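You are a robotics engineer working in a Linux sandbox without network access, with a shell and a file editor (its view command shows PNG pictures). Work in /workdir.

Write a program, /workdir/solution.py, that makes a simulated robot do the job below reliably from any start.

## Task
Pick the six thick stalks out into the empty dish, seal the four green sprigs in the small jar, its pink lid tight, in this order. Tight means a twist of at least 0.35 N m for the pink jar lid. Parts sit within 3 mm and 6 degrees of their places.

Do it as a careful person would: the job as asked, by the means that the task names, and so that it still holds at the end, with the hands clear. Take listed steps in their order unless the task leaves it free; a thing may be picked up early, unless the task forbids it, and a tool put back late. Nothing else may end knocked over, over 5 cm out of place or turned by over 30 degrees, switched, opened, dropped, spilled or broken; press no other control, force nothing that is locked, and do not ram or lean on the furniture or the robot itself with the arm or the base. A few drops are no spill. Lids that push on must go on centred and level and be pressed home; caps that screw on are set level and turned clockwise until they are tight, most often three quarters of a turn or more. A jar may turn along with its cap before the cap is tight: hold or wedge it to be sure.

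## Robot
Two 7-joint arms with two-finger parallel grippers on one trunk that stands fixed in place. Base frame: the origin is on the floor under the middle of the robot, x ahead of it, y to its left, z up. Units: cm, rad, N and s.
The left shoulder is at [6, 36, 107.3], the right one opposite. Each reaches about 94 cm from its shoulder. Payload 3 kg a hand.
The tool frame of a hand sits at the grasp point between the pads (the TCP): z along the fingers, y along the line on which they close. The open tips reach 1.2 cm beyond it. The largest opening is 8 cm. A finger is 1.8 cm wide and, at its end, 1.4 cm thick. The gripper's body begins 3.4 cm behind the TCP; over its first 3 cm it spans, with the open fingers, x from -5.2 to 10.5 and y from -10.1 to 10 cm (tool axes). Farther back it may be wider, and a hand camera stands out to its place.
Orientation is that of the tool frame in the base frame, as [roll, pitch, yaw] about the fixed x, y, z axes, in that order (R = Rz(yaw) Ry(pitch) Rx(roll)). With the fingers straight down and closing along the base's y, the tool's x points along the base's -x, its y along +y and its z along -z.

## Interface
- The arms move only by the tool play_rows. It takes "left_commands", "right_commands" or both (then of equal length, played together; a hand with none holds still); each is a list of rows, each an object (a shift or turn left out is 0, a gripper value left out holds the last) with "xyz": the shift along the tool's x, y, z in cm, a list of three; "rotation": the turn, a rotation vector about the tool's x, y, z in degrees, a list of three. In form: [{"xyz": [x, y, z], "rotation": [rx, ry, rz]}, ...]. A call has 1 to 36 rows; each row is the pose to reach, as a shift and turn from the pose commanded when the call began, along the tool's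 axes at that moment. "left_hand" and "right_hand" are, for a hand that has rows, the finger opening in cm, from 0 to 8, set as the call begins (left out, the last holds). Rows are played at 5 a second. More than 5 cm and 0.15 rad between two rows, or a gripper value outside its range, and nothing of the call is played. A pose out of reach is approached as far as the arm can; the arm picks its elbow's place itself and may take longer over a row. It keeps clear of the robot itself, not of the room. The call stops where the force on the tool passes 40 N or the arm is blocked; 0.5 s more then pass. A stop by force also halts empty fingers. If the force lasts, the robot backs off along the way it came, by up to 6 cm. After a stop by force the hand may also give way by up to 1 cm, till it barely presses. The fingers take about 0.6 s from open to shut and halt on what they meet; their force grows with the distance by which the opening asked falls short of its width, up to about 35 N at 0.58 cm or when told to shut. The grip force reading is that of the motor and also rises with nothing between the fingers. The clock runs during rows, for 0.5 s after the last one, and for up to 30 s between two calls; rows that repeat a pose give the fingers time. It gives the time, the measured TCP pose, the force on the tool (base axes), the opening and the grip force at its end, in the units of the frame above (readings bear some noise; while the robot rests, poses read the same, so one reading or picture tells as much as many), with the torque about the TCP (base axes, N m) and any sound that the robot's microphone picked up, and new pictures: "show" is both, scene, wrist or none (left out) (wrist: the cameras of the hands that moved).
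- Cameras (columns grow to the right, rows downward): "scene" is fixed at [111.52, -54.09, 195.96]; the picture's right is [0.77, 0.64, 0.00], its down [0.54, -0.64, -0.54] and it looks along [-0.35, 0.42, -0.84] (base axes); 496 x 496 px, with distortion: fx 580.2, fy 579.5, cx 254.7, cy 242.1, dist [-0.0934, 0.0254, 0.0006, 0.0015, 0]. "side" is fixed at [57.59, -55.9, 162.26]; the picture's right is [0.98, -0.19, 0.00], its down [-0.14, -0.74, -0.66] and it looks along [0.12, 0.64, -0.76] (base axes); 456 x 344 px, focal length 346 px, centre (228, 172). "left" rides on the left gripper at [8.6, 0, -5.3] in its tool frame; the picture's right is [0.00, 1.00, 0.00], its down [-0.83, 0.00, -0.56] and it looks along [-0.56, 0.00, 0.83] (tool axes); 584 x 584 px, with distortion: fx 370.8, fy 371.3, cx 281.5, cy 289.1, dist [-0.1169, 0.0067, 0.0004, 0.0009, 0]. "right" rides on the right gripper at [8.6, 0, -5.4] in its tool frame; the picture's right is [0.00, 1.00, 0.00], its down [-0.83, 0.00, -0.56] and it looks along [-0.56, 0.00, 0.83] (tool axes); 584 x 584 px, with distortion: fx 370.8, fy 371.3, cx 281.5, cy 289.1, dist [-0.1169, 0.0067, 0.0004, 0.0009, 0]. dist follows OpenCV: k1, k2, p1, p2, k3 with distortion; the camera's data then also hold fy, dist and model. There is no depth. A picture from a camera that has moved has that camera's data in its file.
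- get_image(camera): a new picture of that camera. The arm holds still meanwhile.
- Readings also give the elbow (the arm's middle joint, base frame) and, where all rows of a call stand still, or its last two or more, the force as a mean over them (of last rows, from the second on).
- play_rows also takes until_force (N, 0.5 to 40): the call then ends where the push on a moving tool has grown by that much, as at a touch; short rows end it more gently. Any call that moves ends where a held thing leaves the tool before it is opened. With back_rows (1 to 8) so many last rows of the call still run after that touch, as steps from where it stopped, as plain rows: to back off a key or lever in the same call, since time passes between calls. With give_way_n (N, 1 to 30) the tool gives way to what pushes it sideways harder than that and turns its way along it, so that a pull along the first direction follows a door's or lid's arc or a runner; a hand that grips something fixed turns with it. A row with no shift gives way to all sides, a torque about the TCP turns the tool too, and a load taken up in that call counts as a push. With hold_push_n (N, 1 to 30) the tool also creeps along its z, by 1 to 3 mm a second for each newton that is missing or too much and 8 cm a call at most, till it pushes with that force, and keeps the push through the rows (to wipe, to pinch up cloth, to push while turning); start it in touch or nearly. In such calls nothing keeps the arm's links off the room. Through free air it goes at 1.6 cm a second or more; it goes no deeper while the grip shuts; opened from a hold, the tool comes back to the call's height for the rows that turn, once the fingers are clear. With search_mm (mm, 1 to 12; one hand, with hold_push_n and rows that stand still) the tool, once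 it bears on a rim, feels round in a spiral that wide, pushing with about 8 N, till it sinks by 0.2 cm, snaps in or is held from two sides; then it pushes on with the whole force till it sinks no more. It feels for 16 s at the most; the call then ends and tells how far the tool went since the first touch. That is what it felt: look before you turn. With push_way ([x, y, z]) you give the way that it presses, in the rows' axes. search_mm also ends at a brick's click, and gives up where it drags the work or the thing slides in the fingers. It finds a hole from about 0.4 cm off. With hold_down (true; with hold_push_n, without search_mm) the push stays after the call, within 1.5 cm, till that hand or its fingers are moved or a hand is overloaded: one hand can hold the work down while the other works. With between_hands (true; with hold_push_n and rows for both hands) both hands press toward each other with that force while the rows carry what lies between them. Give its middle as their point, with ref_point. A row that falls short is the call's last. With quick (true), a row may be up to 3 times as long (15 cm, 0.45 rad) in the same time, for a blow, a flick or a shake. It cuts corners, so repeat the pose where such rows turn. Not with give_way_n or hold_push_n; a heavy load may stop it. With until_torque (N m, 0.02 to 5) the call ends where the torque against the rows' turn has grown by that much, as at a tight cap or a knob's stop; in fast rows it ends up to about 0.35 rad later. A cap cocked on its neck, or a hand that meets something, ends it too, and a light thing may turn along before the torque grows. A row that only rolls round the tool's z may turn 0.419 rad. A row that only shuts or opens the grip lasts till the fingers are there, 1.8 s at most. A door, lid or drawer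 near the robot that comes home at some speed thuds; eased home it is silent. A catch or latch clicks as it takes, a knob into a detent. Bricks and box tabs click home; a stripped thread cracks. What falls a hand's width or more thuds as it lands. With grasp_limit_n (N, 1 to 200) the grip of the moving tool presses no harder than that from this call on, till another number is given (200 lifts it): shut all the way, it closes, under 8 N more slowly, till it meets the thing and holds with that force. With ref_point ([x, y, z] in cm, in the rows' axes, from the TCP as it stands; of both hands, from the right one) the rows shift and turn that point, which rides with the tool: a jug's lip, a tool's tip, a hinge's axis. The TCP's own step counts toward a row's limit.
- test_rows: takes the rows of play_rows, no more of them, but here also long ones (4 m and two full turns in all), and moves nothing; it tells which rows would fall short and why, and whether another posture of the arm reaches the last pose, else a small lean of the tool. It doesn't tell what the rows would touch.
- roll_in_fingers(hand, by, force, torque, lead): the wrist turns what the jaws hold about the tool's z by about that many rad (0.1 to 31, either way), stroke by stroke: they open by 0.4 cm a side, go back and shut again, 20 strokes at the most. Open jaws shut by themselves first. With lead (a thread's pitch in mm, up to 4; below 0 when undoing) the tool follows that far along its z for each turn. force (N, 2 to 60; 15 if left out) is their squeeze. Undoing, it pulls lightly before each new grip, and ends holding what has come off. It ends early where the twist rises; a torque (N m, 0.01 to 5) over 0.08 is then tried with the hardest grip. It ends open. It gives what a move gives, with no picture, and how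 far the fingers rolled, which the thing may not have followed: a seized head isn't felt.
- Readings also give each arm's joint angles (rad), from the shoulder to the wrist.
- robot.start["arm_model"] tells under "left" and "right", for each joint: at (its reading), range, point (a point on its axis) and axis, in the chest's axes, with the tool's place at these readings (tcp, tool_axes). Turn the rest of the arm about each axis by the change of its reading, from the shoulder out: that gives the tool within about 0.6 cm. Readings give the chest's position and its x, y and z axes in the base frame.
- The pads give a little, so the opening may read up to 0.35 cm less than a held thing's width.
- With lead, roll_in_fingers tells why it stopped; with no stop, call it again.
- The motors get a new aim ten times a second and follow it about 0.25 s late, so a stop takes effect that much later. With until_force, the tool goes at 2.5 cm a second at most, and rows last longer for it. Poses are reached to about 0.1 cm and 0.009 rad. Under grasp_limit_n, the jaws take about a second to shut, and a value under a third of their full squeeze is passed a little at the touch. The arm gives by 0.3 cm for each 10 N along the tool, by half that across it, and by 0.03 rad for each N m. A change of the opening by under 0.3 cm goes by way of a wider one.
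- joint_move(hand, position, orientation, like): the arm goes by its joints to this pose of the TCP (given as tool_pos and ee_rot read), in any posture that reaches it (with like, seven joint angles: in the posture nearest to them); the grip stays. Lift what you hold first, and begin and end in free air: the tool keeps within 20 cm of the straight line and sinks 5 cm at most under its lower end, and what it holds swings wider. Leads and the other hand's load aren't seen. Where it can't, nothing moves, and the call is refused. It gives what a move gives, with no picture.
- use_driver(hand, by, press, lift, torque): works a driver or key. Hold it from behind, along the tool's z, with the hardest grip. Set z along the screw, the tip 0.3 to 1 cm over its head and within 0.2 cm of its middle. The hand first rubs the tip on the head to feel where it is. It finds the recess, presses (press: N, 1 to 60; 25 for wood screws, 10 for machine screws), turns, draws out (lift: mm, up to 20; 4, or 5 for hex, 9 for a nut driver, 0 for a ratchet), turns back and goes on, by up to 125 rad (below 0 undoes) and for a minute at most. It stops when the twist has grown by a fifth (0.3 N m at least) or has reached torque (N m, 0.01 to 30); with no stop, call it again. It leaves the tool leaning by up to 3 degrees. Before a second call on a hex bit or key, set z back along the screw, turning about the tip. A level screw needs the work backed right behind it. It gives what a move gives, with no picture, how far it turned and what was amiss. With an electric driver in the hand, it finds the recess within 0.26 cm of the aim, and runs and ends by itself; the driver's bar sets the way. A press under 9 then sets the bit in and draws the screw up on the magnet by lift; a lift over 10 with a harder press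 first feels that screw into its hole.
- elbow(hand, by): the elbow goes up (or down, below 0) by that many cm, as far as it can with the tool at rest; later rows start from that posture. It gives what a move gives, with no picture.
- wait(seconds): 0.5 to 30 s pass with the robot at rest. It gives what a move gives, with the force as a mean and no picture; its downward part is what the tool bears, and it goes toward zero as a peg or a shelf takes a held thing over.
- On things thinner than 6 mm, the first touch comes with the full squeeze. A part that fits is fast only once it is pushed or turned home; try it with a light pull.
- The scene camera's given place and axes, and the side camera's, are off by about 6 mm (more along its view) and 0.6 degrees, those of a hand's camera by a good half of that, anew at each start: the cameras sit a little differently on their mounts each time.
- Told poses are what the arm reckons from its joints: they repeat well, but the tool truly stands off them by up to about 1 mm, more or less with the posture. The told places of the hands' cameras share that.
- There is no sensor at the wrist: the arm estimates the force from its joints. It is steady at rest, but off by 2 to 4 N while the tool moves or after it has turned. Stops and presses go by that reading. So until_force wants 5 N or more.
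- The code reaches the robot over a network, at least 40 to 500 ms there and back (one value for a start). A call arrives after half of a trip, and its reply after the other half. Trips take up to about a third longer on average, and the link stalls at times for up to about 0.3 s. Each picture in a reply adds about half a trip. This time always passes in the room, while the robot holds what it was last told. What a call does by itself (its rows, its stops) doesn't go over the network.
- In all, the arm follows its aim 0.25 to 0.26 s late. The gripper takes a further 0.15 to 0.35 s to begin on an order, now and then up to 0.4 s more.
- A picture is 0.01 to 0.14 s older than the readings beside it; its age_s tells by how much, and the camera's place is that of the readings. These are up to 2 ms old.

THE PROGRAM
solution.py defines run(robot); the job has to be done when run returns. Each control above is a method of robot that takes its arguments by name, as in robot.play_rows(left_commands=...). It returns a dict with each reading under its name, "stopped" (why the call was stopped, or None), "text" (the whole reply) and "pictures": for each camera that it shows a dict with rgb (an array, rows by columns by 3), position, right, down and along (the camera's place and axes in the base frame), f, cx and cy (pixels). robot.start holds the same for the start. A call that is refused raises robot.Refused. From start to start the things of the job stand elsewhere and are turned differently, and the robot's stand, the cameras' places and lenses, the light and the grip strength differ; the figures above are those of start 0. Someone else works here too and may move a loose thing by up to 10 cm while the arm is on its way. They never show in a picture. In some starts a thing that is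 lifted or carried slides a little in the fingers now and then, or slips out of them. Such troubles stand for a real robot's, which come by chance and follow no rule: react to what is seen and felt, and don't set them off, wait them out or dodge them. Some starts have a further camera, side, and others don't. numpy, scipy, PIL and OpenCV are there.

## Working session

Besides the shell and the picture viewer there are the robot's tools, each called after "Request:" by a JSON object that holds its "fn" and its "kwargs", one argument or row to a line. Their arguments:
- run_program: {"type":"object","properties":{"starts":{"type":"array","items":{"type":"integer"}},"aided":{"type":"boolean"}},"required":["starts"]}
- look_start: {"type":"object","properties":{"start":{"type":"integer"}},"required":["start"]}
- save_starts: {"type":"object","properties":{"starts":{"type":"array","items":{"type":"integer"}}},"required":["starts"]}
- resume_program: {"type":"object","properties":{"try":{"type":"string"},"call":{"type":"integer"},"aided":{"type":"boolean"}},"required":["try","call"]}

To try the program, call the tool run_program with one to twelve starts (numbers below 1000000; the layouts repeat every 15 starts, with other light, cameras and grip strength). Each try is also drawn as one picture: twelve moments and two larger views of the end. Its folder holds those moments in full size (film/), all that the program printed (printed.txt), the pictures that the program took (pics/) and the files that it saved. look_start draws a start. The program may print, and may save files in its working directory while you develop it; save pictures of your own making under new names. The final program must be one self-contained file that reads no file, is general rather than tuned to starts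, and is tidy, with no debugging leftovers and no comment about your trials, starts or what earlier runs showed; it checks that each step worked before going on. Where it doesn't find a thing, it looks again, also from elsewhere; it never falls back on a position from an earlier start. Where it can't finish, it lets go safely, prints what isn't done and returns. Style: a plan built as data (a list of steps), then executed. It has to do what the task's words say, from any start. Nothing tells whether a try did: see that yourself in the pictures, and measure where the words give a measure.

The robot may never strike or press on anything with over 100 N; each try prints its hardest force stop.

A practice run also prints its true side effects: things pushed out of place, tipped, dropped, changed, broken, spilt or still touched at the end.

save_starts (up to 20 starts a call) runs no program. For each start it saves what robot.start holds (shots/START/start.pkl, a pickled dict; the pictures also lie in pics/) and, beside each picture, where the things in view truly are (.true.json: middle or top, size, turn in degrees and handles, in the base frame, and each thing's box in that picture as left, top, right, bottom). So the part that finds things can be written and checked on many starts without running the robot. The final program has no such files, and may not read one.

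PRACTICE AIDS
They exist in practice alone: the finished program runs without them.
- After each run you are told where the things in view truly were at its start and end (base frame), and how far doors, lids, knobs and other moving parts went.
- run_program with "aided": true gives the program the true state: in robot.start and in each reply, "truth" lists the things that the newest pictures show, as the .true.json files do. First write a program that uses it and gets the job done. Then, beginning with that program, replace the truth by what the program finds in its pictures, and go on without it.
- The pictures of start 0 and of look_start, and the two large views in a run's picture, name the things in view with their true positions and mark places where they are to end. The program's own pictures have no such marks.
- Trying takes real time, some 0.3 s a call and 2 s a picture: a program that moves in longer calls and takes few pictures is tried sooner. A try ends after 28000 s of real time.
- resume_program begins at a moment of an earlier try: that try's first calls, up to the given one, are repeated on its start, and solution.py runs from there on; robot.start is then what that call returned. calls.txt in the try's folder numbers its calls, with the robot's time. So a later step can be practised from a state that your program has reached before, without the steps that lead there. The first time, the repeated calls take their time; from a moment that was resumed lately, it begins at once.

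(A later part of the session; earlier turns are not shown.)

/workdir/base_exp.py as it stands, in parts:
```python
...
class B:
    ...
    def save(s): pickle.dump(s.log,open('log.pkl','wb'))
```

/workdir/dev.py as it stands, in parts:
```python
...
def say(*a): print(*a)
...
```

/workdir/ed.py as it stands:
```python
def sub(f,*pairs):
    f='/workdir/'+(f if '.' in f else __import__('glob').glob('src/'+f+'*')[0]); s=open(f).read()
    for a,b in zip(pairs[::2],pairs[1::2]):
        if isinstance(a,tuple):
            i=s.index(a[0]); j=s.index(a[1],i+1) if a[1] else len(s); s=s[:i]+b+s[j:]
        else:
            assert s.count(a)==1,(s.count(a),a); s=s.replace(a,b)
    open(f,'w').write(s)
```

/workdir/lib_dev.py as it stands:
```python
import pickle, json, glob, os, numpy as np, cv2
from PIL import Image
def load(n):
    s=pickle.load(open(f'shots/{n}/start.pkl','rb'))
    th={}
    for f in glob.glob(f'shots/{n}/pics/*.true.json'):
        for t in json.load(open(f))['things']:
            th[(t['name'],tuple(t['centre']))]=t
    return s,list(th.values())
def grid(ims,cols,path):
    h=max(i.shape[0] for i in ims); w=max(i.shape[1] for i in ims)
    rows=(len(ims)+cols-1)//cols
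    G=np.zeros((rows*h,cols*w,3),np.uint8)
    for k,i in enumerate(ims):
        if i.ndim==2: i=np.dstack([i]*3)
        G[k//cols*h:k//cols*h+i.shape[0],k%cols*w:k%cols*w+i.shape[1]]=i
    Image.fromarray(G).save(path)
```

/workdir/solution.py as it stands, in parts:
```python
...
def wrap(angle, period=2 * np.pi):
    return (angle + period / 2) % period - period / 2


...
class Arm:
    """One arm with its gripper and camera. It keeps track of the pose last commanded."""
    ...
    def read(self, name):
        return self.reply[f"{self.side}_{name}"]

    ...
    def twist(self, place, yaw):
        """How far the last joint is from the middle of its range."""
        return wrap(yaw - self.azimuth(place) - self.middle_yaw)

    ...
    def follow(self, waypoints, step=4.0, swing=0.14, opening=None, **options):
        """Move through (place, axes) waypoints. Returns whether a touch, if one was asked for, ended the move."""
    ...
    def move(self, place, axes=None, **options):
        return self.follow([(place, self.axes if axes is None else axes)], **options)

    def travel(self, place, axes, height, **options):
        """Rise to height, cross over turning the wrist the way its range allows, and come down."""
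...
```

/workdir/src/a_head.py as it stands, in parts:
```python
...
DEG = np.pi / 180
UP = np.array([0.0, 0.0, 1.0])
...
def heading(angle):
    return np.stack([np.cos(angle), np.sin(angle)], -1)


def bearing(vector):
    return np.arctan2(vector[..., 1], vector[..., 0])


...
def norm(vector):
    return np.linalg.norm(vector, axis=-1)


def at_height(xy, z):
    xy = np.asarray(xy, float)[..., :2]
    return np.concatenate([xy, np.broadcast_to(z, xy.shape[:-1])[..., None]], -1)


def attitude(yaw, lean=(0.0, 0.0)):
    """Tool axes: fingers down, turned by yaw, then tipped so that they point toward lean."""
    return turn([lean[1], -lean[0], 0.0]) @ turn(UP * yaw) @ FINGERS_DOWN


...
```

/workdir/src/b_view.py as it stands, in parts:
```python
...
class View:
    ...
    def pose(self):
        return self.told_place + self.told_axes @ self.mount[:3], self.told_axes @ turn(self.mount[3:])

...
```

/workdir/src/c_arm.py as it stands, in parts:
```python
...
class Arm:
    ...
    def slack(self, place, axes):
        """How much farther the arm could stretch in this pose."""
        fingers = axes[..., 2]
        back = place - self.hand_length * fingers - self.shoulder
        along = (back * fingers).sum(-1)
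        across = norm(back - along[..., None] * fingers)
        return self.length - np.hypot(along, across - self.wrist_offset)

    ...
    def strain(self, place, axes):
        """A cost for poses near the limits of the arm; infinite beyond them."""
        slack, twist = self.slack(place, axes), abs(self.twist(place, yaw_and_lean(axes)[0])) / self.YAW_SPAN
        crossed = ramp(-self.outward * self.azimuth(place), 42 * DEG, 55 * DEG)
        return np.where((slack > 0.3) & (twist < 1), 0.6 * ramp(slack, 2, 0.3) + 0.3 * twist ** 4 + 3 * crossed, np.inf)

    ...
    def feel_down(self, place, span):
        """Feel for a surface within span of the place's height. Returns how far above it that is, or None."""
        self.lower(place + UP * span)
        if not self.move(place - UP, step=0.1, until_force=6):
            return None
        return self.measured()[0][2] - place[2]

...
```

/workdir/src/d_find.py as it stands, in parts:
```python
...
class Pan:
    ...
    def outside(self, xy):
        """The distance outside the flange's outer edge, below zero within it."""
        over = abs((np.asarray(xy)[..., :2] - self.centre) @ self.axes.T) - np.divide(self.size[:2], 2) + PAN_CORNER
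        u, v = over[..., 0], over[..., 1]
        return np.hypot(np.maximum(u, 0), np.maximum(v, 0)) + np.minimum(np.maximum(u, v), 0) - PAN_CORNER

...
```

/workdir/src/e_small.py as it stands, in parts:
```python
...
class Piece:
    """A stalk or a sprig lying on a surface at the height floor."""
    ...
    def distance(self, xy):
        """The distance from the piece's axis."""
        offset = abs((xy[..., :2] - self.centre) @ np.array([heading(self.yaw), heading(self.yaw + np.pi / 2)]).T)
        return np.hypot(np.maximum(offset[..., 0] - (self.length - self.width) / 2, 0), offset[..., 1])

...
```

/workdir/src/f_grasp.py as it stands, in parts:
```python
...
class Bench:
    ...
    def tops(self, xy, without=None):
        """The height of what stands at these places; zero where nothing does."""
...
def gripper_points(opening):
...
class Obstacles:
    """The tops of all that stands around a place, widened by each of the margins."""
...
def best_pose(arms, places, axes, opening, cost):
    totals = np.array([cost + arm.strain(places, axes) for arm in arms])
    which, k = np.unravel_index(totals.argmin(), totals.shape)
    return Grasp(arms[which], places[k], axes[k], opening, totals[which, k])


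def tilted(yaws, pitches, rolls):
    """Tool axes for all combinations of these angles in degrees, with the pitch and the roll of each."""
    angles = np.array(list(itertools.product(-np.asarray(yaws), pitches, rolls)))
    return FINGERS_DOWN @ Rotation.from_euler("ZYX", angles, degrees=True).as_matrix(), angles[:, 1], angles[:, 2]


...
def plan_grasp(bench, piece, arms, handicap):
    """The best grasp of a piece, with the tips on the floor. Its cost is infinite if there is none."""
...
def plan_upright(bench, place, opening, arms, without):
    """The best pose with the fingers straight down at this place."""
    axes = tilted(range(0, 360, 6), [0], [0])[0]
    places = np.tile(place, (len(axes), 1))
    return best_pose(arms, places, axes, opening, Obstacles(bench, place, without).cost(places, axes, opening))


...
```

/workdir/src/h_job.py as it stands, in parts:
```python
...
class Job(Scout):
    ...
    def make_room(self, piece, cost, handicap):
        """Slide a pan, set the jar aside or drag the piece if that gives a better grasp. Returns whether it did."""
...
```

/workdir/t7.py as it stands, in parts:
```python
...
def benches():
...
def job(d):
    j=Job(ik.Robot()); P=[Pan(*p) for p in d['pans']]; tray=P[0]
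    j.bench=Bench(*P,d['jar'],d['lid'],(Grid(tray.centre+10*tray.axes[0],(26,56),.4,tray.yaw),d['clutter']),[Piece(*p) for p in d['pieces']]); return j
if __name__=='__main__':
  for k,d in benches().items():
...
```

```bash
cd /workdir; cat > e1.py <<'E'
from ed import sub
sub('f',('''def plan_drag(''','''def plan_upright('''),'''def presses(piece):
    """Poses of the shut fingertips on top of a piece: (places, axes, opening, cost)."""
    axes, pitch, _ = tilted(piece.yaw / DEG + np.array([90, 270]), range(-15, 16, 3), [0])
    for along, aside in itertools.product((-1.7, 0, 1.7) if piece.kind == "stalk" else (0,), (0, -0.4, 0.4, -0.75, 0.75)):
        spot = at_height(piece.centre + along * heading(piece.yaw), piece.floor + piece.width / 2)
        yield spot - axes @ (aside, 0, 1.2 + piece.width / 2), axes, 0, abs(along) / 4 + 2 * aside ** 2 + (pitch / 12) ** 2


def rakes(piece, way):
    """Poses of the parted fingertips on the floor, behind a piece that is to go this way."""
    if piece.kind == "stalk" and abs(way @ heading(piece.yaw)) > 0.75:
        return
    across = piece.yaw + np.pi / 2 if piece.kind == "stalk" else bearing(way)
    axes, pitch, _ = tilted(across / DEG + np.array([-20, 0, 20, 160, 180, 200]), range(-44, 45, 4), [0])
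    points = gripper_points(1.0) @ axes.swapaxes(1, 2)
    lowest = points[..., 2].min(1)
    for gap in (1.6, 2.1, 2.6, 3.2):
        places = at_height(piece.centre - gap * way - 1.2 * axes[:, :2, 2], piece.floor - lowest)
        over = ((piece.distance(places[:, None] + points) < piece.width / 2 + 0.3)
                & (points[..., 2] < lowest[:, None] + piece.width)).any(1)
        yield places, axes, 1.0, np.where(over, np.inf, 0.8 + 0.3 * gap + (pitch / 40) ** 2)


def plan_drag(bench, piece, shift, arms):
    """The best pose from which the fingertips take a piece along the floor by shift."""
    obstacles, found = Obstacles(bench, piece.centre + shift / 2, piece), []
    steps = at_height(np.linspace(0, 1, 4)[:, None] * shift, 0)
    spine = at_height(piece.centre + np.linspace(-0.5, 0.5, 5)[:, None] * piece.length * heading(piece.yaw),
                      piece.floor + piece.width / 2)
    for places, axes, opening, cost in itertools.chain(presses(piece), rakes(piece, shift / norm(shift))):
        cost = cost + 0.4 * np.max([obstacles.cost(places + step, axes, opening, spine + step if step.any() else None)
                                    for step in steps], 0)
        found += [best_pose([arm], places, axes, opening, cost + 0.1 * arm.strain(places + steps[-1], axes))
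                  for arm in arms]
    return min(found, key=lambda pose: pose.cost)


''')
sub('h','''        """Press on a piece with the shut fingertips and draw it along the floor."""''','''        """Draw a piece along the floor, under the shut fingertips or ahead of the parted ones."""''',
'''pose.axes, opening=0)
        level = pose.arm.feel_down(pose.place, 0.8) or 0.0
        say("drag", shift, pose.cost, level) #DBG
        start = pose.place + UP * (min(level, 0.3) - 0.13)''','''pose.axes, opening=pose.opening)
        level = pose.arm.feel_down(pose.place, 0.8) or 0.0
        say("drag", shift, pose.opening, pose.cost, level) #DBG
        start = pose.place + UP * (min(level, 0.3) + (0.08 if pose.opening else -0.13))''')
sub('g','(21 + 2 * min(again, 3), 54)','(29 if again else 21, 54)')
E
python e1.py; cat > t14.py <<'E'
from t7 import *
import dev
dev.say=lambda *a:None
def trial(d,p0,c,tag):
    j=job(d); b=j.bench; b.pieces=[q for q in b.pieces if norm(q.centre-p0.centre)>.1 and (p0.kind=='stalk' or q.kind=='sprig')]
    p=replace(p0,centre=c); acts=[]
    sp=c+np.linspace(-.5,.5,7)[:,None]*p.length*heading(p.yaw); ring=(sp[:,None]+p.width/2*heading(np.arange(4)*np.pi/2)).reshape(-1,2)
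    out=np.min([q.outside(ring) for q in b.pans],0)
    if p.floor>76.1:
        if out.max()>-2.7: return
    elif out.min()<-1: return
    if replace(b,tray=replace(b.tray,centre=np.zeros(2)),dish=None).tops(ring).max()>0: return
    def slide(n,s): acts.append((n,s)); setattr(b,n,replace(getattr(b,n),centre=getattr(b,n).centre+s)); j.slid[n]=j.slid[n]+s
    def mj(a): acts.append(('jar',)); b.jar=np.array([40.,90])
    def drag(p,s): q=plan_drag(b,p,s,j.arms); acts.append(('rake' if q.opening else 'press',s,np.round(q.axes[2,:2]/DEG))); p.centre=p.centre+s
    j.slide=slide; j.set_jar_aside=mj; j.drag=drag; t=time.time()
    for bear in (2.2,3,4,np.inf):
        g=plan_grasp(b,p,j.arms,lambda a:0)
        if g.cost<=bear or not j.make_room(p,g.cost,lambda a:0): break
    if g.cost>3.2 or any(a[0]=='rake' for a in acts): print(tag,p.kind,(c-b.tray.centre)@b.tray.axes.T,round(p.yaw/DEG),'r%.0f'%min(norm(c-a.shoulder[:2]) for a in j.arms),'out%.1f'%out.min(),g.dbg if g.cost<9 else 'INF',*[x for a in acts for x in a],'%ds'%(time.time()-t),flush=True)
    return True
if __name__=='__main__':
  rng=np.random.default_rng(int(sys.argv[1])); n=0
  for k,d in benches().items():
    for p in job(d).bench.pieces:
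        if k==6 and p.centre[0]>83 and sys.argv[1]=='0': trial(d,p,np.array([91.9,8.3]),'81')
        for _ in range(6):
            if trial(d,p,p.centre+rng.uniform(4,10)*heading(rng.uniform(0,7)),k): n+=1; break
  print(n,'trials')
E
(OMP_NUM_THREADS=1 timeout 560 python t14.py 0 > v/o0.txt 2>&1 &) ; OMP_NUM_THREADS=1 timeout 560 python t14.py 1 > v/o1.txt 2>&1; cat v/o0.txt v/o1.txt | cut -c1-200
```

```text
0 sprig [ 16.35 -17.08] 97 r87 out4.0 r sh0.0/0.0 sk90 lean[23. -7.] w4.2 c3.8 1s
4 sprig [23.15  5.14] 169 r88 out9.4 INF 1s
4 sprig [18.53  3.04] -53 r84 out5.4 l sh0.0/0.0 sk45 lean[18. -8.] w4.2 c3.3 1s
5 sprig [22.39  1.42] 171 r89 out8.6 l sh0.0/0.0 sk30 lean[29. 14.] w4.0 c3.9 1s
5 sprig [20.41  0.84] 94 r87 out8.1 l sh0.0/0.0 sk90 lean[29.  0.] w4.2 c3.4 1s
81 stalk [24.4  2.3] 53 r90 out10.6 INF 2s
6 stalk [17.61 -3.3 ] 53 r86 out3.8 INF 2s
7 stalk [19.36 10.41] 149 r83 out4.6 INF 2s
7 stalk [16.42 -8.82] -72 r85 out3.8 INF 2s
8 stalk [ 17.62 -10.65] -102 r85 out5.4 r sh1.6/0.0 sk-30 lean[-18.   3.] w2.9 c4.1 4s
10 stalk [17.4   0.58] -132 r86 out3.3 INF 2s
11 stalk [23.79  3.51] 82 r89 out11.8 INF 2s
12 sprig [18.77 12.81] -108 r82 out6.0 INF 1s
14 stalk [19.35  2.3 ] -95 r85 out7.5 INF 2s
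14 stalk [18.42 -6.32] 94 r88 out6.6 INF 2s
140 trials
0 sprig [17.19 -9.95] 97 r90 out4.7 INF 1s
5 sprig [21.43 -1.58] 94 r89 out9.1 INF 1s
6 sprig [19.73 -2.52] 96 r87 out7.3 l sh0.0/0.0 sk90 lean[23. 14.] w4.2 c4.5 1s
9 stalk [ 20.54 -10.2 ] 64 r88 out7.5 INF 1s
10 stalk [22.62  1.  ] -132 r91 out8.6 INF 2s
10 sprig [17.92  2.73] 57 r86 out4.8 INF 1s
11 stalk [18.53  5.93] 82 r84 out6.5 l sh0.0/0.0 sk90 lean[-12.   0.] w7.7 c3.3 press [-1.77 -1.77] [15.  0.] 14s
12 sprig [18.51  1.89] -108 r85 out5.8 l sh-0.5/0.0 sk-60 lean[18.  8.] w4.4 c4.4 1s
13 sprig [23.83  1.41] -73 r90 out11.1 INF 1s
14 stalk [19.66 11.72] -95 r83 out7.8 INF 2s
14 stalk [15.24 -3.04] 94 r84 out3.4 INF 8s
14 stalk [19.69  4.23] -117 r85 out6.5 INF 2s
147 trials
```

```bash
cd /workdir; grep -v -E "   dish|   tray|width| lid | jar \[|sight|aside|twist" runs/022_start86/log.txt | cut -c1-165 | sed -n '3,85p'
```

```text
  88 st0.98@67.6,-12.8(-0.1,-0.32,0) st0.91@82.8,5.5(0.0,0.00,0) st0.84@66.4,4.8(0.1,0.01,0) st0.60@74.6,11.3(0.6,0.06,5) st0.58@66.5,14.8(-0.0,-0.11,1) st0.43@73.0,
  88 PIECE 0 st0.98@67.6,-12.8(-0.1,-0.32,0)
 127   refound (array([67.62,  6.16]), np.float64(0.3069098843428398), np.float64(0.7574327319523575))
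 127   plan r sh0.0/0.0 sk0 lean[12.  7.] w1.1 c2.2
 127 remedy [-0.01  1.2 ] [0. 0.] False [0. 0.] 0.86
 127 slide tray [-0.01  1.2 ] 0.00
 166   plan r sh0.0/0.0 sk0 lean[0. 0.] w1.6 c0.2
 180 SETBACK something is in the way
 193 search [ 67.64 -12.78] 1 st0.99@67.6,-12.9(-0.1,-0.24,0) st0.06@72.8,-4.9(none)
 193 PIECE 0 st0.91@82.8,5.5(0.0,0.00,0)
 206 slide tray [ 0.01 -1.2 ] 0.00
 228   plan l sh0.0/0.0 sk90 lean[-12.  -2.] w7.9 c4.5
 228 remedy [-3.2  -0.04] [0. 0.] False [-3.58  3.49] 4.36
 228 slide tray [-3.2  -0.04] 0.05
 278   plan l sh0.0/0.0 sk90 lean[12. -0.] w7.9 c4.1
 278 remedy [0. 0.] [0. 0.] False [-3.58  3.49] 3.46
 302 drag [-3.58  3.49] 1.14 -0.06
 317 SETBACK no stalk lies there
 329 search [82.8   5.51] 1 st0.97@82.3,6.2(-0.0,0.09,-1) st0.21@71.5,8.2(-2.7,0.65,-17) st0.12@72.2,3.7(none)
 329 PIECE 0 st0.84@62.9,4.7(-0.0,-0.14,-1)
 332 slide tray [3.2  0.04] 0.03
 353   plan r sh-2.4/0.0 sk0 lean[6. 0.] w1.6 c0.9
 378   touch -0.06
 386 STOP right stopped in row 4 (right hand): the held thing left the tool; the commanded pose is now the measured one [68.42  3.61 90.28] 0.00
 386 SETBACK the load slipped out of the fingers
 407 search [68.42  3.61] 1 st0.81@74.9,11.1(0.0,-0.01,0) st0.72@66.4,15.0(-0.0,0.01,-1) st0.65@70.1,4.1(-0.0,0.03,0) st0.42@73.3,-2.4(0.2,-0.04,-4) st0.24@74.9,8.3(
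 407 PIECE 0 st0.81@74.9,11.1(0.0,-0.01,0)
 416   plan l sh-2.4/0.0 sk-60 lean[-6.  7.] w5.6 cinf
 416 remedy [0. 0.] [0. 0.] False [-5.   -0.07] 2.81
 435 drag [-5.   -0.07] 0.59 -0.02
 449   plan r sh0.0/0.0 sk0 lean[-12.   0.] w1.6 c0.9
 474   touch -0.10
 484   leaves 0.00
 500   refound (array([ 62.81, -21.78]), np.float64(85.50786747011973), np.float64(0.7675171471513555))
 500   lay [ 58.43 -21.35  78.58] [-8.  0.] 0.49
 515   in dish [0.97]
 515 PIECE 1 st0.72@66.4,15.0(-0.0,-0.14,0)
 531   plan r sh-1.6/0.0 sk0 lean[-6. -0.] w1.6 c1.2
 555   touch -0.10
 563 STOP right stopped in row 4 (right hand): the held thing left the tool; the commanded pose is now the measured one [67.37 16.09 89.98] 0.00
 563 TEXT right heard: thud go look
 563 SETBACK the load slipped out of the fingers
 570 PIECE 1 st0.65@70.1,4.2(0.0,0.30,-4)
 585   plan r sh0.0/0.0 sk0 lean[0. 0.] w1.6 c0.8
 611   touch -0.07
 623   leaves 0.00
 626   lay [ 60.63 -21.63  78.19] [0. 0.] 0.18
 641   in dish [0.97 0.86 0.2 ]
 641 PIECE 2 st0.99@67.6,-12.9(-0.1,-0.24,0)
 650   plan l sh-2.4/0.0 sk-60 lean[-6.  7.] w5.6 cinf
 650 remedy [-0.01  1.2 ] [-0.25 -3.19] False [0. 0.] 1.71
 650 slide tray [-0.01  1.2 ] 0.00
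 680 slide dish [-0.25 -3.19] 0.00
 709   plan r sh0.0/0.0 sk0 lean[0. 0.] w1.6 c0.3
 726   touch -0.07
 734   lay [ 62.57 -25.07  78.19] [0. 0.] 0.18
 749   in dish [0.97 0.96 0.82 0.22]
 749 PIECE 3 st0.97@82.3,6.2(-0.0,0.09,-1)
 751 slide dish [0.25 3.19] 0.00
 772 slide tray [ 0.01 -1.2 ] 0.00
 794   plan l sh0.0/0.0 sk90 lean[-6. -2.] w7.9 c4.5
 794 remedy [-2.2  -0.03] [0. 0.] False [-1.79  1.75] 3.82
 794 slide tray [-2.2  -0.03] 0.05
 844   plan l sh0.0/0.0 sk90 lean[12.  0.] w7.8 c3.6
 844 remedy [0. 0.] [0. 0.] False [-1.8   1.74] 3.05
 869 drag [-1.8   1.74] 0.93 -0.05
 881 SETBACK no stalk lies there
 894 search [82.31  6.18] 1 st0.97@82.2,7.0(-0.0,0.05,-1) st0.09@73.3,2.7(0.2,3.16,-87)
 894 PIECE 3 st0.97@82.2,7.0(-0.0,0.05,-1)
 902   plan l sh0.0/0.0 sk90 lean[12.  0.] w7.9 c3.4
 902 remedy [0. 0.] [0. 0.] False [-1.78  1.75] 2.75
 925 drag [-1.78  1.75] 0.76 -0.06
 938 SETBACK no stalk lies there
 950 search [82.15  6.98] 1 st0.97@83.3,7.7(-0.0,0.03,1)
 950 PIECE 3 st0.97@83.3,7.7(-0.0,0.03,1)
 959   plan l sh0.0/0.0 sk90 lean[12.  0.] w7.8 c3.6
 959 remedy [0. 0.] [0. 0.] False [-2.5  -0.03] 3.08
 983 drag [-2.5  -0.03] 1.03 -0.04
 995 SETBACK no stalk lies there
1007 search [83.27  7.7 ] 1 st0.95@82.2,7.6(-0.0,-0.06,1)
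1007 PIECE 3 st0.42@71.0,-2.3(0.1,-0.07,-4)
1011 slide tray [2.2  0.02] 0.03
1042   plan r sh1.6/0.0 sk0 lean[12.  0.] w1.6 c1.4
```

```bash
cd /workdir; cat > t11.py <<'E'
from t7 import *
d=benches()[6]; j=job(d); b=j.bench; a=j.arms[0]
print([ (x.middle_yaw/DEG,x.length,x.hand_length,x.wrist_offset) for x in j.arms], j.robot.start['arm_model']['left']['range'],j.robot.start['arm_model']['right']['range'])
for lean in range(0,70,10):
    r=np.arange(60,110,.1); s=a.slack(at_height(a.shoulder[:2]+r[:,None]*heading(0.),77),attitude(0,(lean*DEG,0))); print(lean,r[s>.3].max().round(1),end='; ')
p=Piece('stalk',np.array([91.9,8.3]),53*DEG,76.,1,7.); b.pieces=[]
sh=np.array([-5.,0]); ob=Obstacles(b,p.centre,p)
for places,axes,o,c in rakes(p,sh/5):
    st=a.strain(places,axes); oc=ob.cost(places,axes,o)
    print(np.isfinite(c).sum(),np.isfinite(st).sum(),np.isfinite(oc).sum(),np.isfinite(c+st).sum(),np.isfinite(c+st+oc).sum())
g,t=b.clutter; im=np.uint8(np.clip(b.tops(g.xy)-76,0,12)*21); Image.fromarray(cv2.resize(im[::-1,::-1],None,fx=4,fy=4,interpolation=0)).save('v/a.png')
E
python t11.py
```

```text
[(np.float64(-45.000135829646425), np.float64(71.93490178895985), np.float64(20.706818), np.float64(8.79534421612071)), (np.float64(45.00012862962958), np.float64(71.93096866335492), np.float64(20.703858), np.float64(8.794884127360566))] [[-2.86234, 2.86234], [-1.72788, 1.72788], [-2.86234, 2.86234], [0.10472, 3.03687], [-2.86234, 2.86234], [-0.57596, 3.12414], [-3.64774, 2.07694]] [[-2.86234, 2.86234], [-1.72788, 1.72788], [-2.86234, 2.86234], [0.10472, 3.03687], [-2.86234, 2.86234], [-0.57596, 3.12414], [-3.64774, 2.07694]]
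0 79.7; 10 82.9; 20 85.6; 30 87.6; 40 88.8; 50 89.1; 60 88.4; 51 0 23 0 0
79 0 26 0 0
90 0 28 0 0
138 0 29 0 0
```

View /workdir/v/a.png

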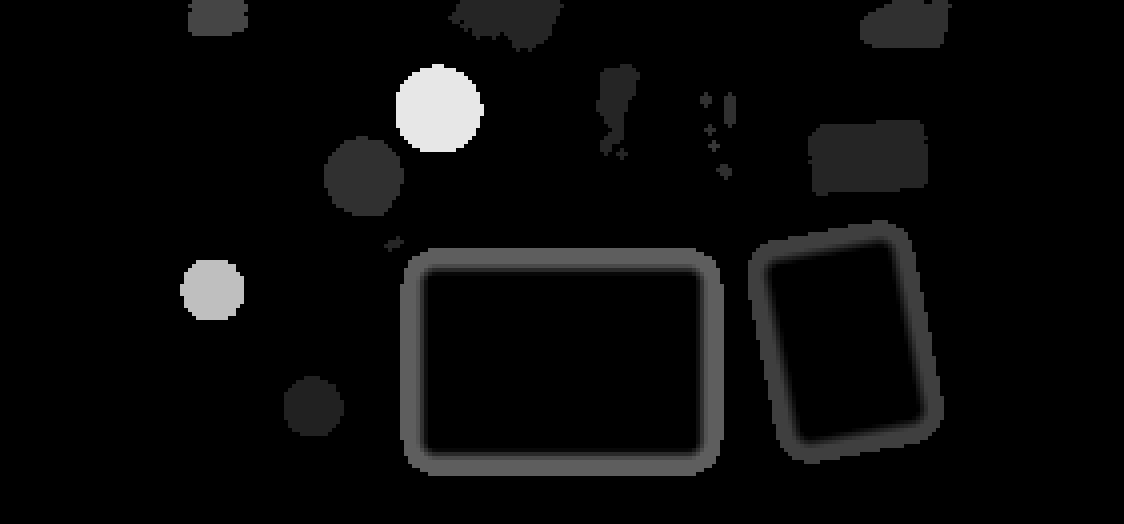

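```bash
cd /workdir; cat > exp.py <<'E'

np.set_printoptions(precision=2,suppress=True)
def say(*a): pass
def note_reply(a): pass
def run(robot):
    arm=Arm(robot,"left"); c=np.array([66.3,41.2]) 
    def find(c):
        arm.travel(at_height(c,90),attitude(arm.yaw),84)
        ts=[t for t in robot.get_image(camera="left")["truth"] if t["name"]=="thick stalk"]
        t=min(ts,key=lambda t:norm(c-t["centre"][:2])); return Piece("stalk",np.array(t["centre"][:2]),t["yaw"]*DEG,76.,1,7)
    home=c; p=find(c)
    T=[("p",l,a,d) for d in(.13,.25) for l,a in((0,0),(0,.75),(0,-.75),(6,0),(9,0),(15,0),(15,.5),(-9,0),(-15,0))]+[("r",l,0,-.08) for l in(0,12,24,-12)]
    for kind,lean,aside,depth in T:
        way=heading(p.yaw+np.pi/2); way=way if way@(home-p.centre)>=0 else -way
        ys=[bearing(way),bearing(-way)]
        y=min(ys,key=lambda y:abs(arm.twist(p.centre,y)))
        axes=attitude(y,-way*lean*DEG)
        if kind=="p": place=at_height(p.centre-way*aside,76.275)-axes@(0,0,1.475)
        else: place=at_height(p.centre-2.1*way-1.2*axes[:2,2],76-(gripper_points(1)@axes[2]).min())
        arm.travel(place+UP*4,axes,84,opening=0 if kind=="p" else 1)
        lv=arm.feel_down(place,.8); s=place+UP*(lv-depth); e=s+at_height(3*way,0)
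        arm.follow([(s,axes),(e,axes)],step=.25); f=arm.read("ft_force"); arm.move(e+UP,step=.25)
        q=find(p.centre+2*way); print(kind,lean,aside,depth,"lv %.2f moved %.1f turn %d"%(lv,(q.centre-p.centre)@way,wrap(q.yaw-p.yaw,np.pi)/DEG),f); p=q
E
cat src/[a-f]*.py exp.py > solution.py
```

```text
(no output)
```

Request:
{"fn": "run_program", "kwargs": {
  "starts": [52],
  "aided": true
}}

```text
start 52: the program ran to its end; ended at 282 s after 156 calls; force stops 0; side effects: none; picture: runs/023_start52/film.png
truly, at the start (base frame, cm): empty steel dish middle [69.0, -26.7, 77.5], turned -91.0 degrees; thick stalk middle [63.4, -2.7, 76.6], turned -98.0 degrees; thick stalk middle [75.7, -14.8, 76.3], turned -161.0 degrees; thick stalk middle [81.9, 16.9, 76.3], turned 149.0 degrees; thick stalk middle [82.8, 1.1, 76.3], turned -72.0 degrees; thick stalk middle [66.3, 41.2, 76.3], turned -61.0 degrees; thick stalk middle [60.3, 3.0, 76.6], turned 97.0 degrees; sample jar middle [74.6, 29.7, 80.4], turned 154.0 degrees; green sprig middle [59.0, 31.0, 76.9], turned -115.0 degrees; green sprig middle [55.0, 9.3, 76.9], turned -100.0 degrees; green sprig middle [58.3, 23.7, 76.9], turned 14.0 degrees; green sprig middle [70.2, 6.7, 77.2], turned -16.0 degrees; pink jar lid middle [66.3, 27.6, 76.8], turned -83.0 degrees; picking tray middle [67.5, 6.0, 78.2], turned 0.0 degrees; batch card middle [88.5, -25.0, 76.1], turned -87.0 degrees; small screw lid middle [86.0, 26.0, 76.7], turned -90.0 degrees
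truly, at the end (base frame, cm): empty steel dish middle [69.0, -26.7, 77.5], turned -91.0 degrees; thick stalk middle [63.4, -2.7, 76.6], turned -98.0 degrees; thick stalk middle [75.7, -14.8, 76.3], turned -161.0 degrees; thick stalk middle [81.9, 16.9, 76.3], turned 149.0 degrees; thick stalk middle [82.8, 1.1, 76.3], turned -72.0 degrees; thick stalk middle [66.3, 41.7, 76.3], turned -58.0 degrees; thick stalk middle [60.3, 3.0, 76.6], turned 97.0 degrees; sample jar middle [74.6, 29.7, 80.4], turned 154.0 degrees; green sprig middle [59.0, 31.0, 76.9], turned -115.0 degrees; green sprig middle [55.0, 9.3, 76.9], turned -100.0 degrees; green sprig middle [70.2, 6.7, 77.2], turned -16.0 degrees; pink jar lid middle [66.3, 27.6, 76.8], turned -83.0 degrees; small screw lid middle [86.0, 26.0, 76.7], turned -90.0 degrees; open packing jar middle [92.5, 18.5, 81.2], turned -75.0 degrees; picking tray middle [67.5, 6.0, 78.2], turned 0.0 degrees; scale tare button middle [102.1, 43.5, 77.7], slid to -0.0 (shut 0.0, open 0.2)
truly, parts that move: scale tare button slides from 0 (shut) to 2 (open) mm: -0 at the start, -0 to -0 on the way, -0 at the end
p 0 0 0.13 lv 0.01 moved 3.0 turn -1 [-2.0, 0.5, 4.9]
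p 0 0.75 0.13 lv 0.02 moved 3.2 turn 0 [1.9, -1.4, 4.2]
p 0 -0.75 0.13 lv 0.01 moved 3.0 turn 0 [-1.5, -0.2, 0.6]
p 6 0 0.13 lv 0.03 moved 0.5 turn 0 [-0.5, 1.0, -0.1]
p 9 0 0.13 lv 0.06 moved 0.9 turn 0 [-0.5, 0.8, -2.0]
p 15 0 0.13 lv 0.02 moved 0.4 turn 0 [-2.4, 1.9, 0.5]
p 15 0.5 0.13 lv 0.20 moved 1.0 turn 0 [-0.1, 0.8, 0.7]
p -9 0 0.13 lv 0.04 moved 2.9 turn -1 [-3.2, -2.9, 4.2]
p -15 0 0.13 lv -0.01 moved 3.1 turn 0 [3.7, 0.3, 4.4]
p 0 0 0.25 lv 0.02 moved 2.7 turn 0 [-2.7, -1.3, 7.9]
p 0 0.75 0.25 lv 0.02 moved 4.1 turn 3 [0.6, -0.6, -2.3]
p 0 -0.75 0.25 lv 0.03 moved 0.1 turn 0 [1.6, 0.8, -1.1]
p 6 0 0.25 lv 0.03 moved 1.0 turn 0 [0.4, 0.6, -1.3]
p 9 0 0.25 lv 0.02 moved 0.8 turn 0 [-0.4, -1.3, -2.1]
p 15 0 0.25 lv 0.07 moved 0.9 turn 0 [0.0, -1.2, -1.3]
p 15 0.5 0.25 lv 0.14 moved 0.7 turn 0 [0.8, -0.9, -3.8]
p -9 0 0.25 lv 0.05 moved 2.9 turn 0 [3.5, 2.8, 5.3]
p -15 0 0.25 lv 0.07 moved 2.8 turn 0 [-5.4, -4.3, 8.9]
r 0 0 -0.08 lv 0.02 moved 2.1 turn 0 [1.6, -1.7, -1.3]
r 12 0 -0.08 lv 0.00 moved 2.2 turn 0 [1.2, 0.6, -2.3]
r 24 0 -0.08 lv -0.00 moved 2.1 turn 0 [0.9, -1.7, -1.0]
r -12 0 -0.08 lv 0.00 moved 2.2 turn 1 [0.8, -0.1, -3.2]
```

```bash
cd /workdir && ls && wc -l src/*.py && cat build.sh && cat src/a_head.py src/c_arm.py
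```

```text
__pycache__
base_exp.py
build.sh
collect.py
dbg.py
dev.py
e1.py
ed.py
exp.py
exp_head.py
ik.py
lib_dev.py
pics
runs
shots
solution.py
src
src_016
start0
t1.py
t10.py
t11.py
t12.py
t13.py
t14.py
t2.py
t3.py
t4.py
t5.py
t6.py
t7.py
t8.py
t9.py
v
   85 src/a_head.py
  211 src/b_view.py
  187 src/c_arm.py
  146 src/d_find.py
  173 src/e_small.py
  208 src/f_grasp.py
  233 src/g_look.py
  514 src/h_job.py
 1757 total
#!/bin/sh
# ./build.sh        -> debug build;  ./build.sh final -> clean build
cd /workdir
if [ "$1" = final ]; then cat src/*.py | grep -v '#DBG$' > solution.py; else cat src/*.py dbg.py > solution.py; fi
python -m py_compile solution.py && wc -l solution.py
"""Pick six stalks into the empty dish, then seal four sprigs in the small jar.

Lengths are in cm, angles in rad and places in the base frame unless said otherwise.
"""
import itertools
from contextlib import suppress
from dataclasses import dataclass, field, replace

import cv2
import numpy as np
from scipy import ndimage
from scipy.optimize import least_squares, minimize
from scipy.spatial.transform import Rotation

DEG = np.pi / 180
UP = np.array([0.0, 0.0, 1.0])
FINGERS_DOWN = np.diag([-1.0, 1.0, -1.0])

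TRAY_SIZE, DISH_SIZE = (22.6, 32.0, 4.5), (17.0, 22.6, 3.0)
PAN_CORNER, PAN_FLANGE, PAN_WALL, PAN_FLOOR = 3.5, 1.45, 2.6, 0.3
JAR_RADIUS, JAR_HEIGHT, JAR_MOUTH = 2.9, 8.8, 2.58
BIG_JAR_RADIUS, BIG_JAR_HEIGHT, BIG_JAR_MOUTH = 3.8, 10.5, 3.4
LID_RADIUS, LID_HEIGHT, LID_GRIP, LID_LEAD = 3.0, 1.6, 1.45, 0.4
LID_RESTING, LID_SEATED = 7.9, 7.51
STALK_LENGTH, STALK_WIDTH = 7.0, 0.55
SPRIG_LENGTH, SPRIG_WIDTH = 3.1, 1.9
TRAVEL_HEIGHT = 14.0

# Edges of a finger as its camera sees them, in tool axes, with y counted from the pad.
FINGER_EDGES = [[(0.98, 0.25, 0.92), (0.98, 1.37, 0.92), (0.98, 1.37, -0.44), (0.97, 2.21, -1.6)],
                [(0.98, 0.86, 0.82), (0.98, 0.86, -0.47), (0.97, 1.36, -1.6)],
                [(0.98, 0.86, -0.47), (-0.98, 0.86, -0.47), (-0.97, 1.36, -1.6)]]
# Outlines of the gripper's body across the tool's z: (least x, greatest x, half of y, z).
BODY_SECTIONS = [(-2.0, 2.0, 10.1, -3.4), (-2.5, 2.5, 10.1, -4.6), (-5.2, 10.5, 2.1, -4.6), (-3.1, 3.1, 10.3, -6.5),
                 (-5.2, 10.5, 2.1, -8.2), (-3.1, 3.1, 10.3, -10.0), (-5.0, 5.0, 5.0, -11.0)]


class Failed(Exception):
    """A step could not be done."""


# ---------------------------------------------------------------- geometry

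def turn(vector):
    return Rotation.from_rotvec(vector).as_matrix()


def heading(angle):
    return np.stack([np.cos(angle), np.sin(angle)], -1)


def bearing(vector):
    return np.arctan2(vector[..., 1], vector[..., 0])


def wrap(angle, period=2 * np.pi):
    return (angle + period / 2) % period - period / 2


def norm(vector):
    return np.linalg.norm(vector, axis=-1)


def at_height(xy, z):
    xy = np.asarray(xy, float)[..., :2]
    return np.concatenate([xy, np.broadcast_to(z, xy.shape[:-1])[..., None]], -1)


def attitude(yaw, lean=(0.0, 0.0)):
    """Tool axes: fingers down, turned by yaw, then tipped so that they point toward lean."""
    return turn([lean[1], -lean[0], 0.0]) @ turn(UP * yaw) @ FINGERS_DOWN


def yaw_and_lean(axes):
    yaw = np.arctan2(-axes[..., 1, 0] - axes[..., 0, 1], axes[..., 1, 1] - axes[..., 0, 0])
    return yaw, axes[..., :2, 2] / np.sinc(np.arccos(np.clip(-axes[..., 2:, 2], -1, 1)) / np.pi)


def climb(score, start, step):
    """The nearest maximum of score, and its value."""
    start = np.asarray(start, float)
    corners = start + np.vstack([np.zeros(len(start)), np.eye(len(start)) * step])
    best = minimize(lambda x: -score(x), start, method="Nelder-Mead",
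                    options={"initial_simplex": corners, "xatol": 0.003, "fatol": 1.0})
    return best.x, -best.fun


# ---------------------------------------------------------------- arms

class Arm:
    """One arm with its gripper and camera. It keeps track of the pose last commanded."""

    YAW_SPAN = 142 * DEG

    def __init__(self, robot, side):
        self.robot, self.side, self.camera = robot, side, Camera()
        self.reply, self.holding, self.pressing, self.taken_at = robot.start, False, False, None
        model = robot.start["arm_model"][side]
        joints, fingers = np.array(model["point"]), np.array(model["tool_axes"])[2]
        self.shoulder = robot.start["chest position"] + joints[0] @ np.array(robot.start["chest axes"])
        self.outward = np.sign(self.shoulder[1])
        self.length = norm(joints[3] - joints[1]) + norm(joints[4] - joints[3])
        hand = model["tcp"] - joints[4]
        self.hand_length = hand @ fingers
        self.wrist_offset = norm(hand - self.hand_length * fingers)
        self.middle_yaw = np.mean(model["range"][6]) * -(fingers @ model["axis"][6])
        self.place, self.axes = self.measured()
        self.eye = (robot.start["pictures"][side]["position"] - self.place) @ self.axes

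    def call(self, control, **arguments):
        self.pressing = "hold_push_n" in arguments
        try:
            self.reply = getattr(self.robot, control)(**arguments)
        except self.robot.Refused as why:
            raise Failed(str(why)) from why

    def read(self, name):
        return self.reply[f"{self.side}_{name}"]

    def measured(self):
        return np.array(self.read("tool_pos")), Rotation.from_euler("xyz", self.read("ee_rot")).as_matrix()

    @property
    def width(self):
        return self.read("grip_width")

    @property
    def yaw(self):
        return yaw_and_lean(self.axes)[0]

    def azimuth(self, place):
        return bearing(np.asarray(place)[..., :2] - self.shoulder[:2])

    def slack(self, place, axes):
        """How much farther the arm could stretch in this pose."""
        fingers = axes[..., 2]
        back = place - self.hand_length * fingers - self.shoulder
        along = (back * fingers).sum(-1)
        across = norm(back - along[..., None] * fingers)
        return self.length - np.hypot(along, across - self.wrist_offset)

    def within_reach(self, place, axes, margin):
        """The pose, drawn toward the shoulder if the arm would have less slack than margin."""
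        return place - at_height(heading(self.azimuth(place)), 0) * max(margin - self.slack(place, axes), 0), axes

    def twist(self, place, yaw):
        """How far the last joint is from the middle of its range."""
        return wrap(yaw - self.azimuth(place) - self.middle_yaw)

    def yaw_for(self, place, twist):
        return self.azimuth(place) + self.middle_yaw + np.clip(twist, -self.YAW_SPAN, self.YAW_SPAN)

    def strain(self, place, axes):
        """A cost for poses near the limits of the arm; infinite beyond them."""
        slack, twist = self.slack(place, axes), abs(self.twist(place, yaw_and_lean(axes)[0])) / self.YAW_SPAN
        crossed = ramp(-self.outward * self.azimuth(place), 42 * DEG, 55 * DEG)
        return np.where((slack > 0.3) & (twist < 1), 0.6 * ramp(slack, 2, 0.3) + 0.3 * twist ** 4 + 3 * crossed, np.inf)

    def follow(self, waypoints, step=4.0, swing=0.14, opening=None, **options):
        """Move through (place, axes) waypoints. Returns whether a touch, if one was asked for, ended the move."""
        path, place, axes = [], self.place, self.axes
        for goal, goal_axes in waypoints:
            spin = Rotation.from_matrix(axes.T @ goal_axes).as_rotvec()
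            count = int(np.ceil(max(norm(goal - place) / step, norm(spin) / swing, 1e-6)))
            path += [(place + (goal - place) * t, axes @ turn(spin * t)) for t in np.arange(1, count + 1) / count]
            place, axes = path[-1]
        for first in range(0, len(path), 36):
            part = path[first:first + 36]
            rows = [{"xyz": (self.axes.T @ (p - self.place)).tolist(),
                     "rotation": Rotation.from_matrix(self.axes.T @ a).as_rotvec(degrees=True).tolist()}
                    for p, a in part]
            order = {f"{self.side}_commands": rows}
            if opening is not None and first == 0:
                order[f"{self.side}_hand"] = float(min(opening, 8))
            self.call("play_rows", **order, **options)
            self.settle(*part[-1])
            stopped = self.reply["stopped"]
            note_reply(self) #DBG
            if self.holding and (self.width < 0.25 or "left the" in (stopped or "")):
                self.holding = False
                raise Failed("the load slipped out of the fingers")
            if stopped and "until_force" not in options:
                raise Failed(stopped)
            if stopped:
                return True
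            if norm(self.place - part[-1][0]) > 0.9:
                raise Failed("the arm fell short")
        return False

    def settle(self, goal, goal_axes):
        """Work out the commanded pose after a call, which may have ended part of the way along."""
        place, axes = self.measured()
        if self.reply["stopped"]:
            way = goal - self.place
            self.place = self.place + way * ((place - self.place) @ way) / max(way @ way, 1e-9)
        else:
            self.place, self.axes = goal, goal_axes
        if norm(place - self.place) > 0.45:
            self.place = place
        if Rotation.from_matrix(self.axes.T @ axes).magnitude() > 0.04:
            self.axes = axes

    def move(self, place, axes=None, **options):
        return self.follow([(place, self.axes if axes is None else axes)], **options)

    def travel(self, place, axes, height, **options):
        """Rise to height, cross over turning the wrist the way its range allows, and come down."""
        start, end = (at_height(p, max(p[2], height)) for p in (self.place, place))
        (yaw0, lean0), (yaw1, lean1) = yaw_and_lean(self.axes), yaw_and_lean(axes)
        yaw1 = yaw0 + self.twist(end, yaw1) - self.twist(start, yaw0) + self.azimuth(end) - self.azimuth(start)
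        legs = int(np.ceil(abs(yaw1 - yaw0) / 1.1 + 1e-6))
        route = [(start + (end - start) * t, attitude(yaw0 + (yaw1 - yaw0) * t, lean0 + (lean1 - lean0) * t))
                 for t in np.linspace(0, 1, legs + 1)]
        self.follow([self.within_reach(*pose, 0.3) for pose in route] + [(place, axes)], **options)
        self.place, self.axes = self.measured()

    def untangle(self, height):
        """If the elbow or the forearm has wandered round, rise and go back to the plain posture."""
        joints, azimuth = self.read("joint angles"), self.azimuth(self.place)
        if max(abs(joints[0] - azimuth * -self.outward), abs(joints[2]), abs(joints[4]) - 0.4) < 1.6:
            return
        place = at_height(self.shoulder[:2] + 66 * heading(azimuth), height)
        axes = attitude(self.yaw_for(place, np.clip(self.twist(self.place, self.yaw), -1.5, 1.5)))
        self.move(at_height(self.place, max(self.place[2], height - 5)))
        with suppress(Failed):
            self.call("joint_move", hand=self.side, position=place.tolist(),
                      orientation=Rotation.from_matrix(axes).as_euler("xyz").tolist(),
                      like=[float(azimuth * -self.outward), 0.5, 0, 1.6, 0, 1, float(np.clip(joints[6], -1.5, 1.5))])
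        self.place, self.axes = self.measured()
        say("UNTANGLE", joints, self.read("joint angles"), self.reply["stopped"], self.holding) #DBG

    def lower(self, place):
        """Come down to a place in free air, giving up at the first touch."""
        if self.move(place, step=0.45, until_force=9):
            raise Failed("something is in the way")

    def feel_down(self, place, span):
        """Feel for a surface within span of the place's height. Returns how far above it that is, or None."""
        self.lower(place + UP * span)
        if not self.move(place - UP, step=0.1, until_force=6):
            return None
        return self.measured()[0][2] - place[2]

    def grip(self, force):
        self.follow([(self.place, self.axes)] * 8, opening=0, grasp_limit_n=force)
        self.holding, self.taken_at = self.width > 0.25, (self.place, self.axes)
        return self.width

    def release(self, opening):
        """Open the fingers, and take back the depth that a press has left in the commanded pose."""
        pressed, self.holding = self.pressing, False
        self.follow([(self.place, self.axes)] * 4, opening=opening)
        if pressed:
            with suppress(Failed):
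                self.move(self.place + 1.1 * UP)
            self.place, self.axes = self.measured()

    def picture(self):
        reply = self.robot.get_image(camera=self.side)
        note_picture(self, reply) #DBG
        return View(reply["pictures"][self.side], self.camera, self.measured(), self.width)

    def viewpoint(self, target, distance, yaw, oblique):
        """The pose in which the camera sees the target past the fingers, looking toward yaw and off the vertical."""
        aim = 23 * DEG
        yaw = self.yaw_for(target, self.twist(target, yaw))
        for lean in np.arange(0, 40, 3) * DEG:
            axes = attitude(yaw, heading(yaw) * (oblique - aim) + heading(self.azimuth(target)) * lean)
            place = target - axes @ (self.eye + distance * np.array([-np.sin(aim), 0, np.cos(aim)]))
            if self.slack(place, axes) > 1.5:
                break
        return self.within_reach(place, axes, 1.5)
```

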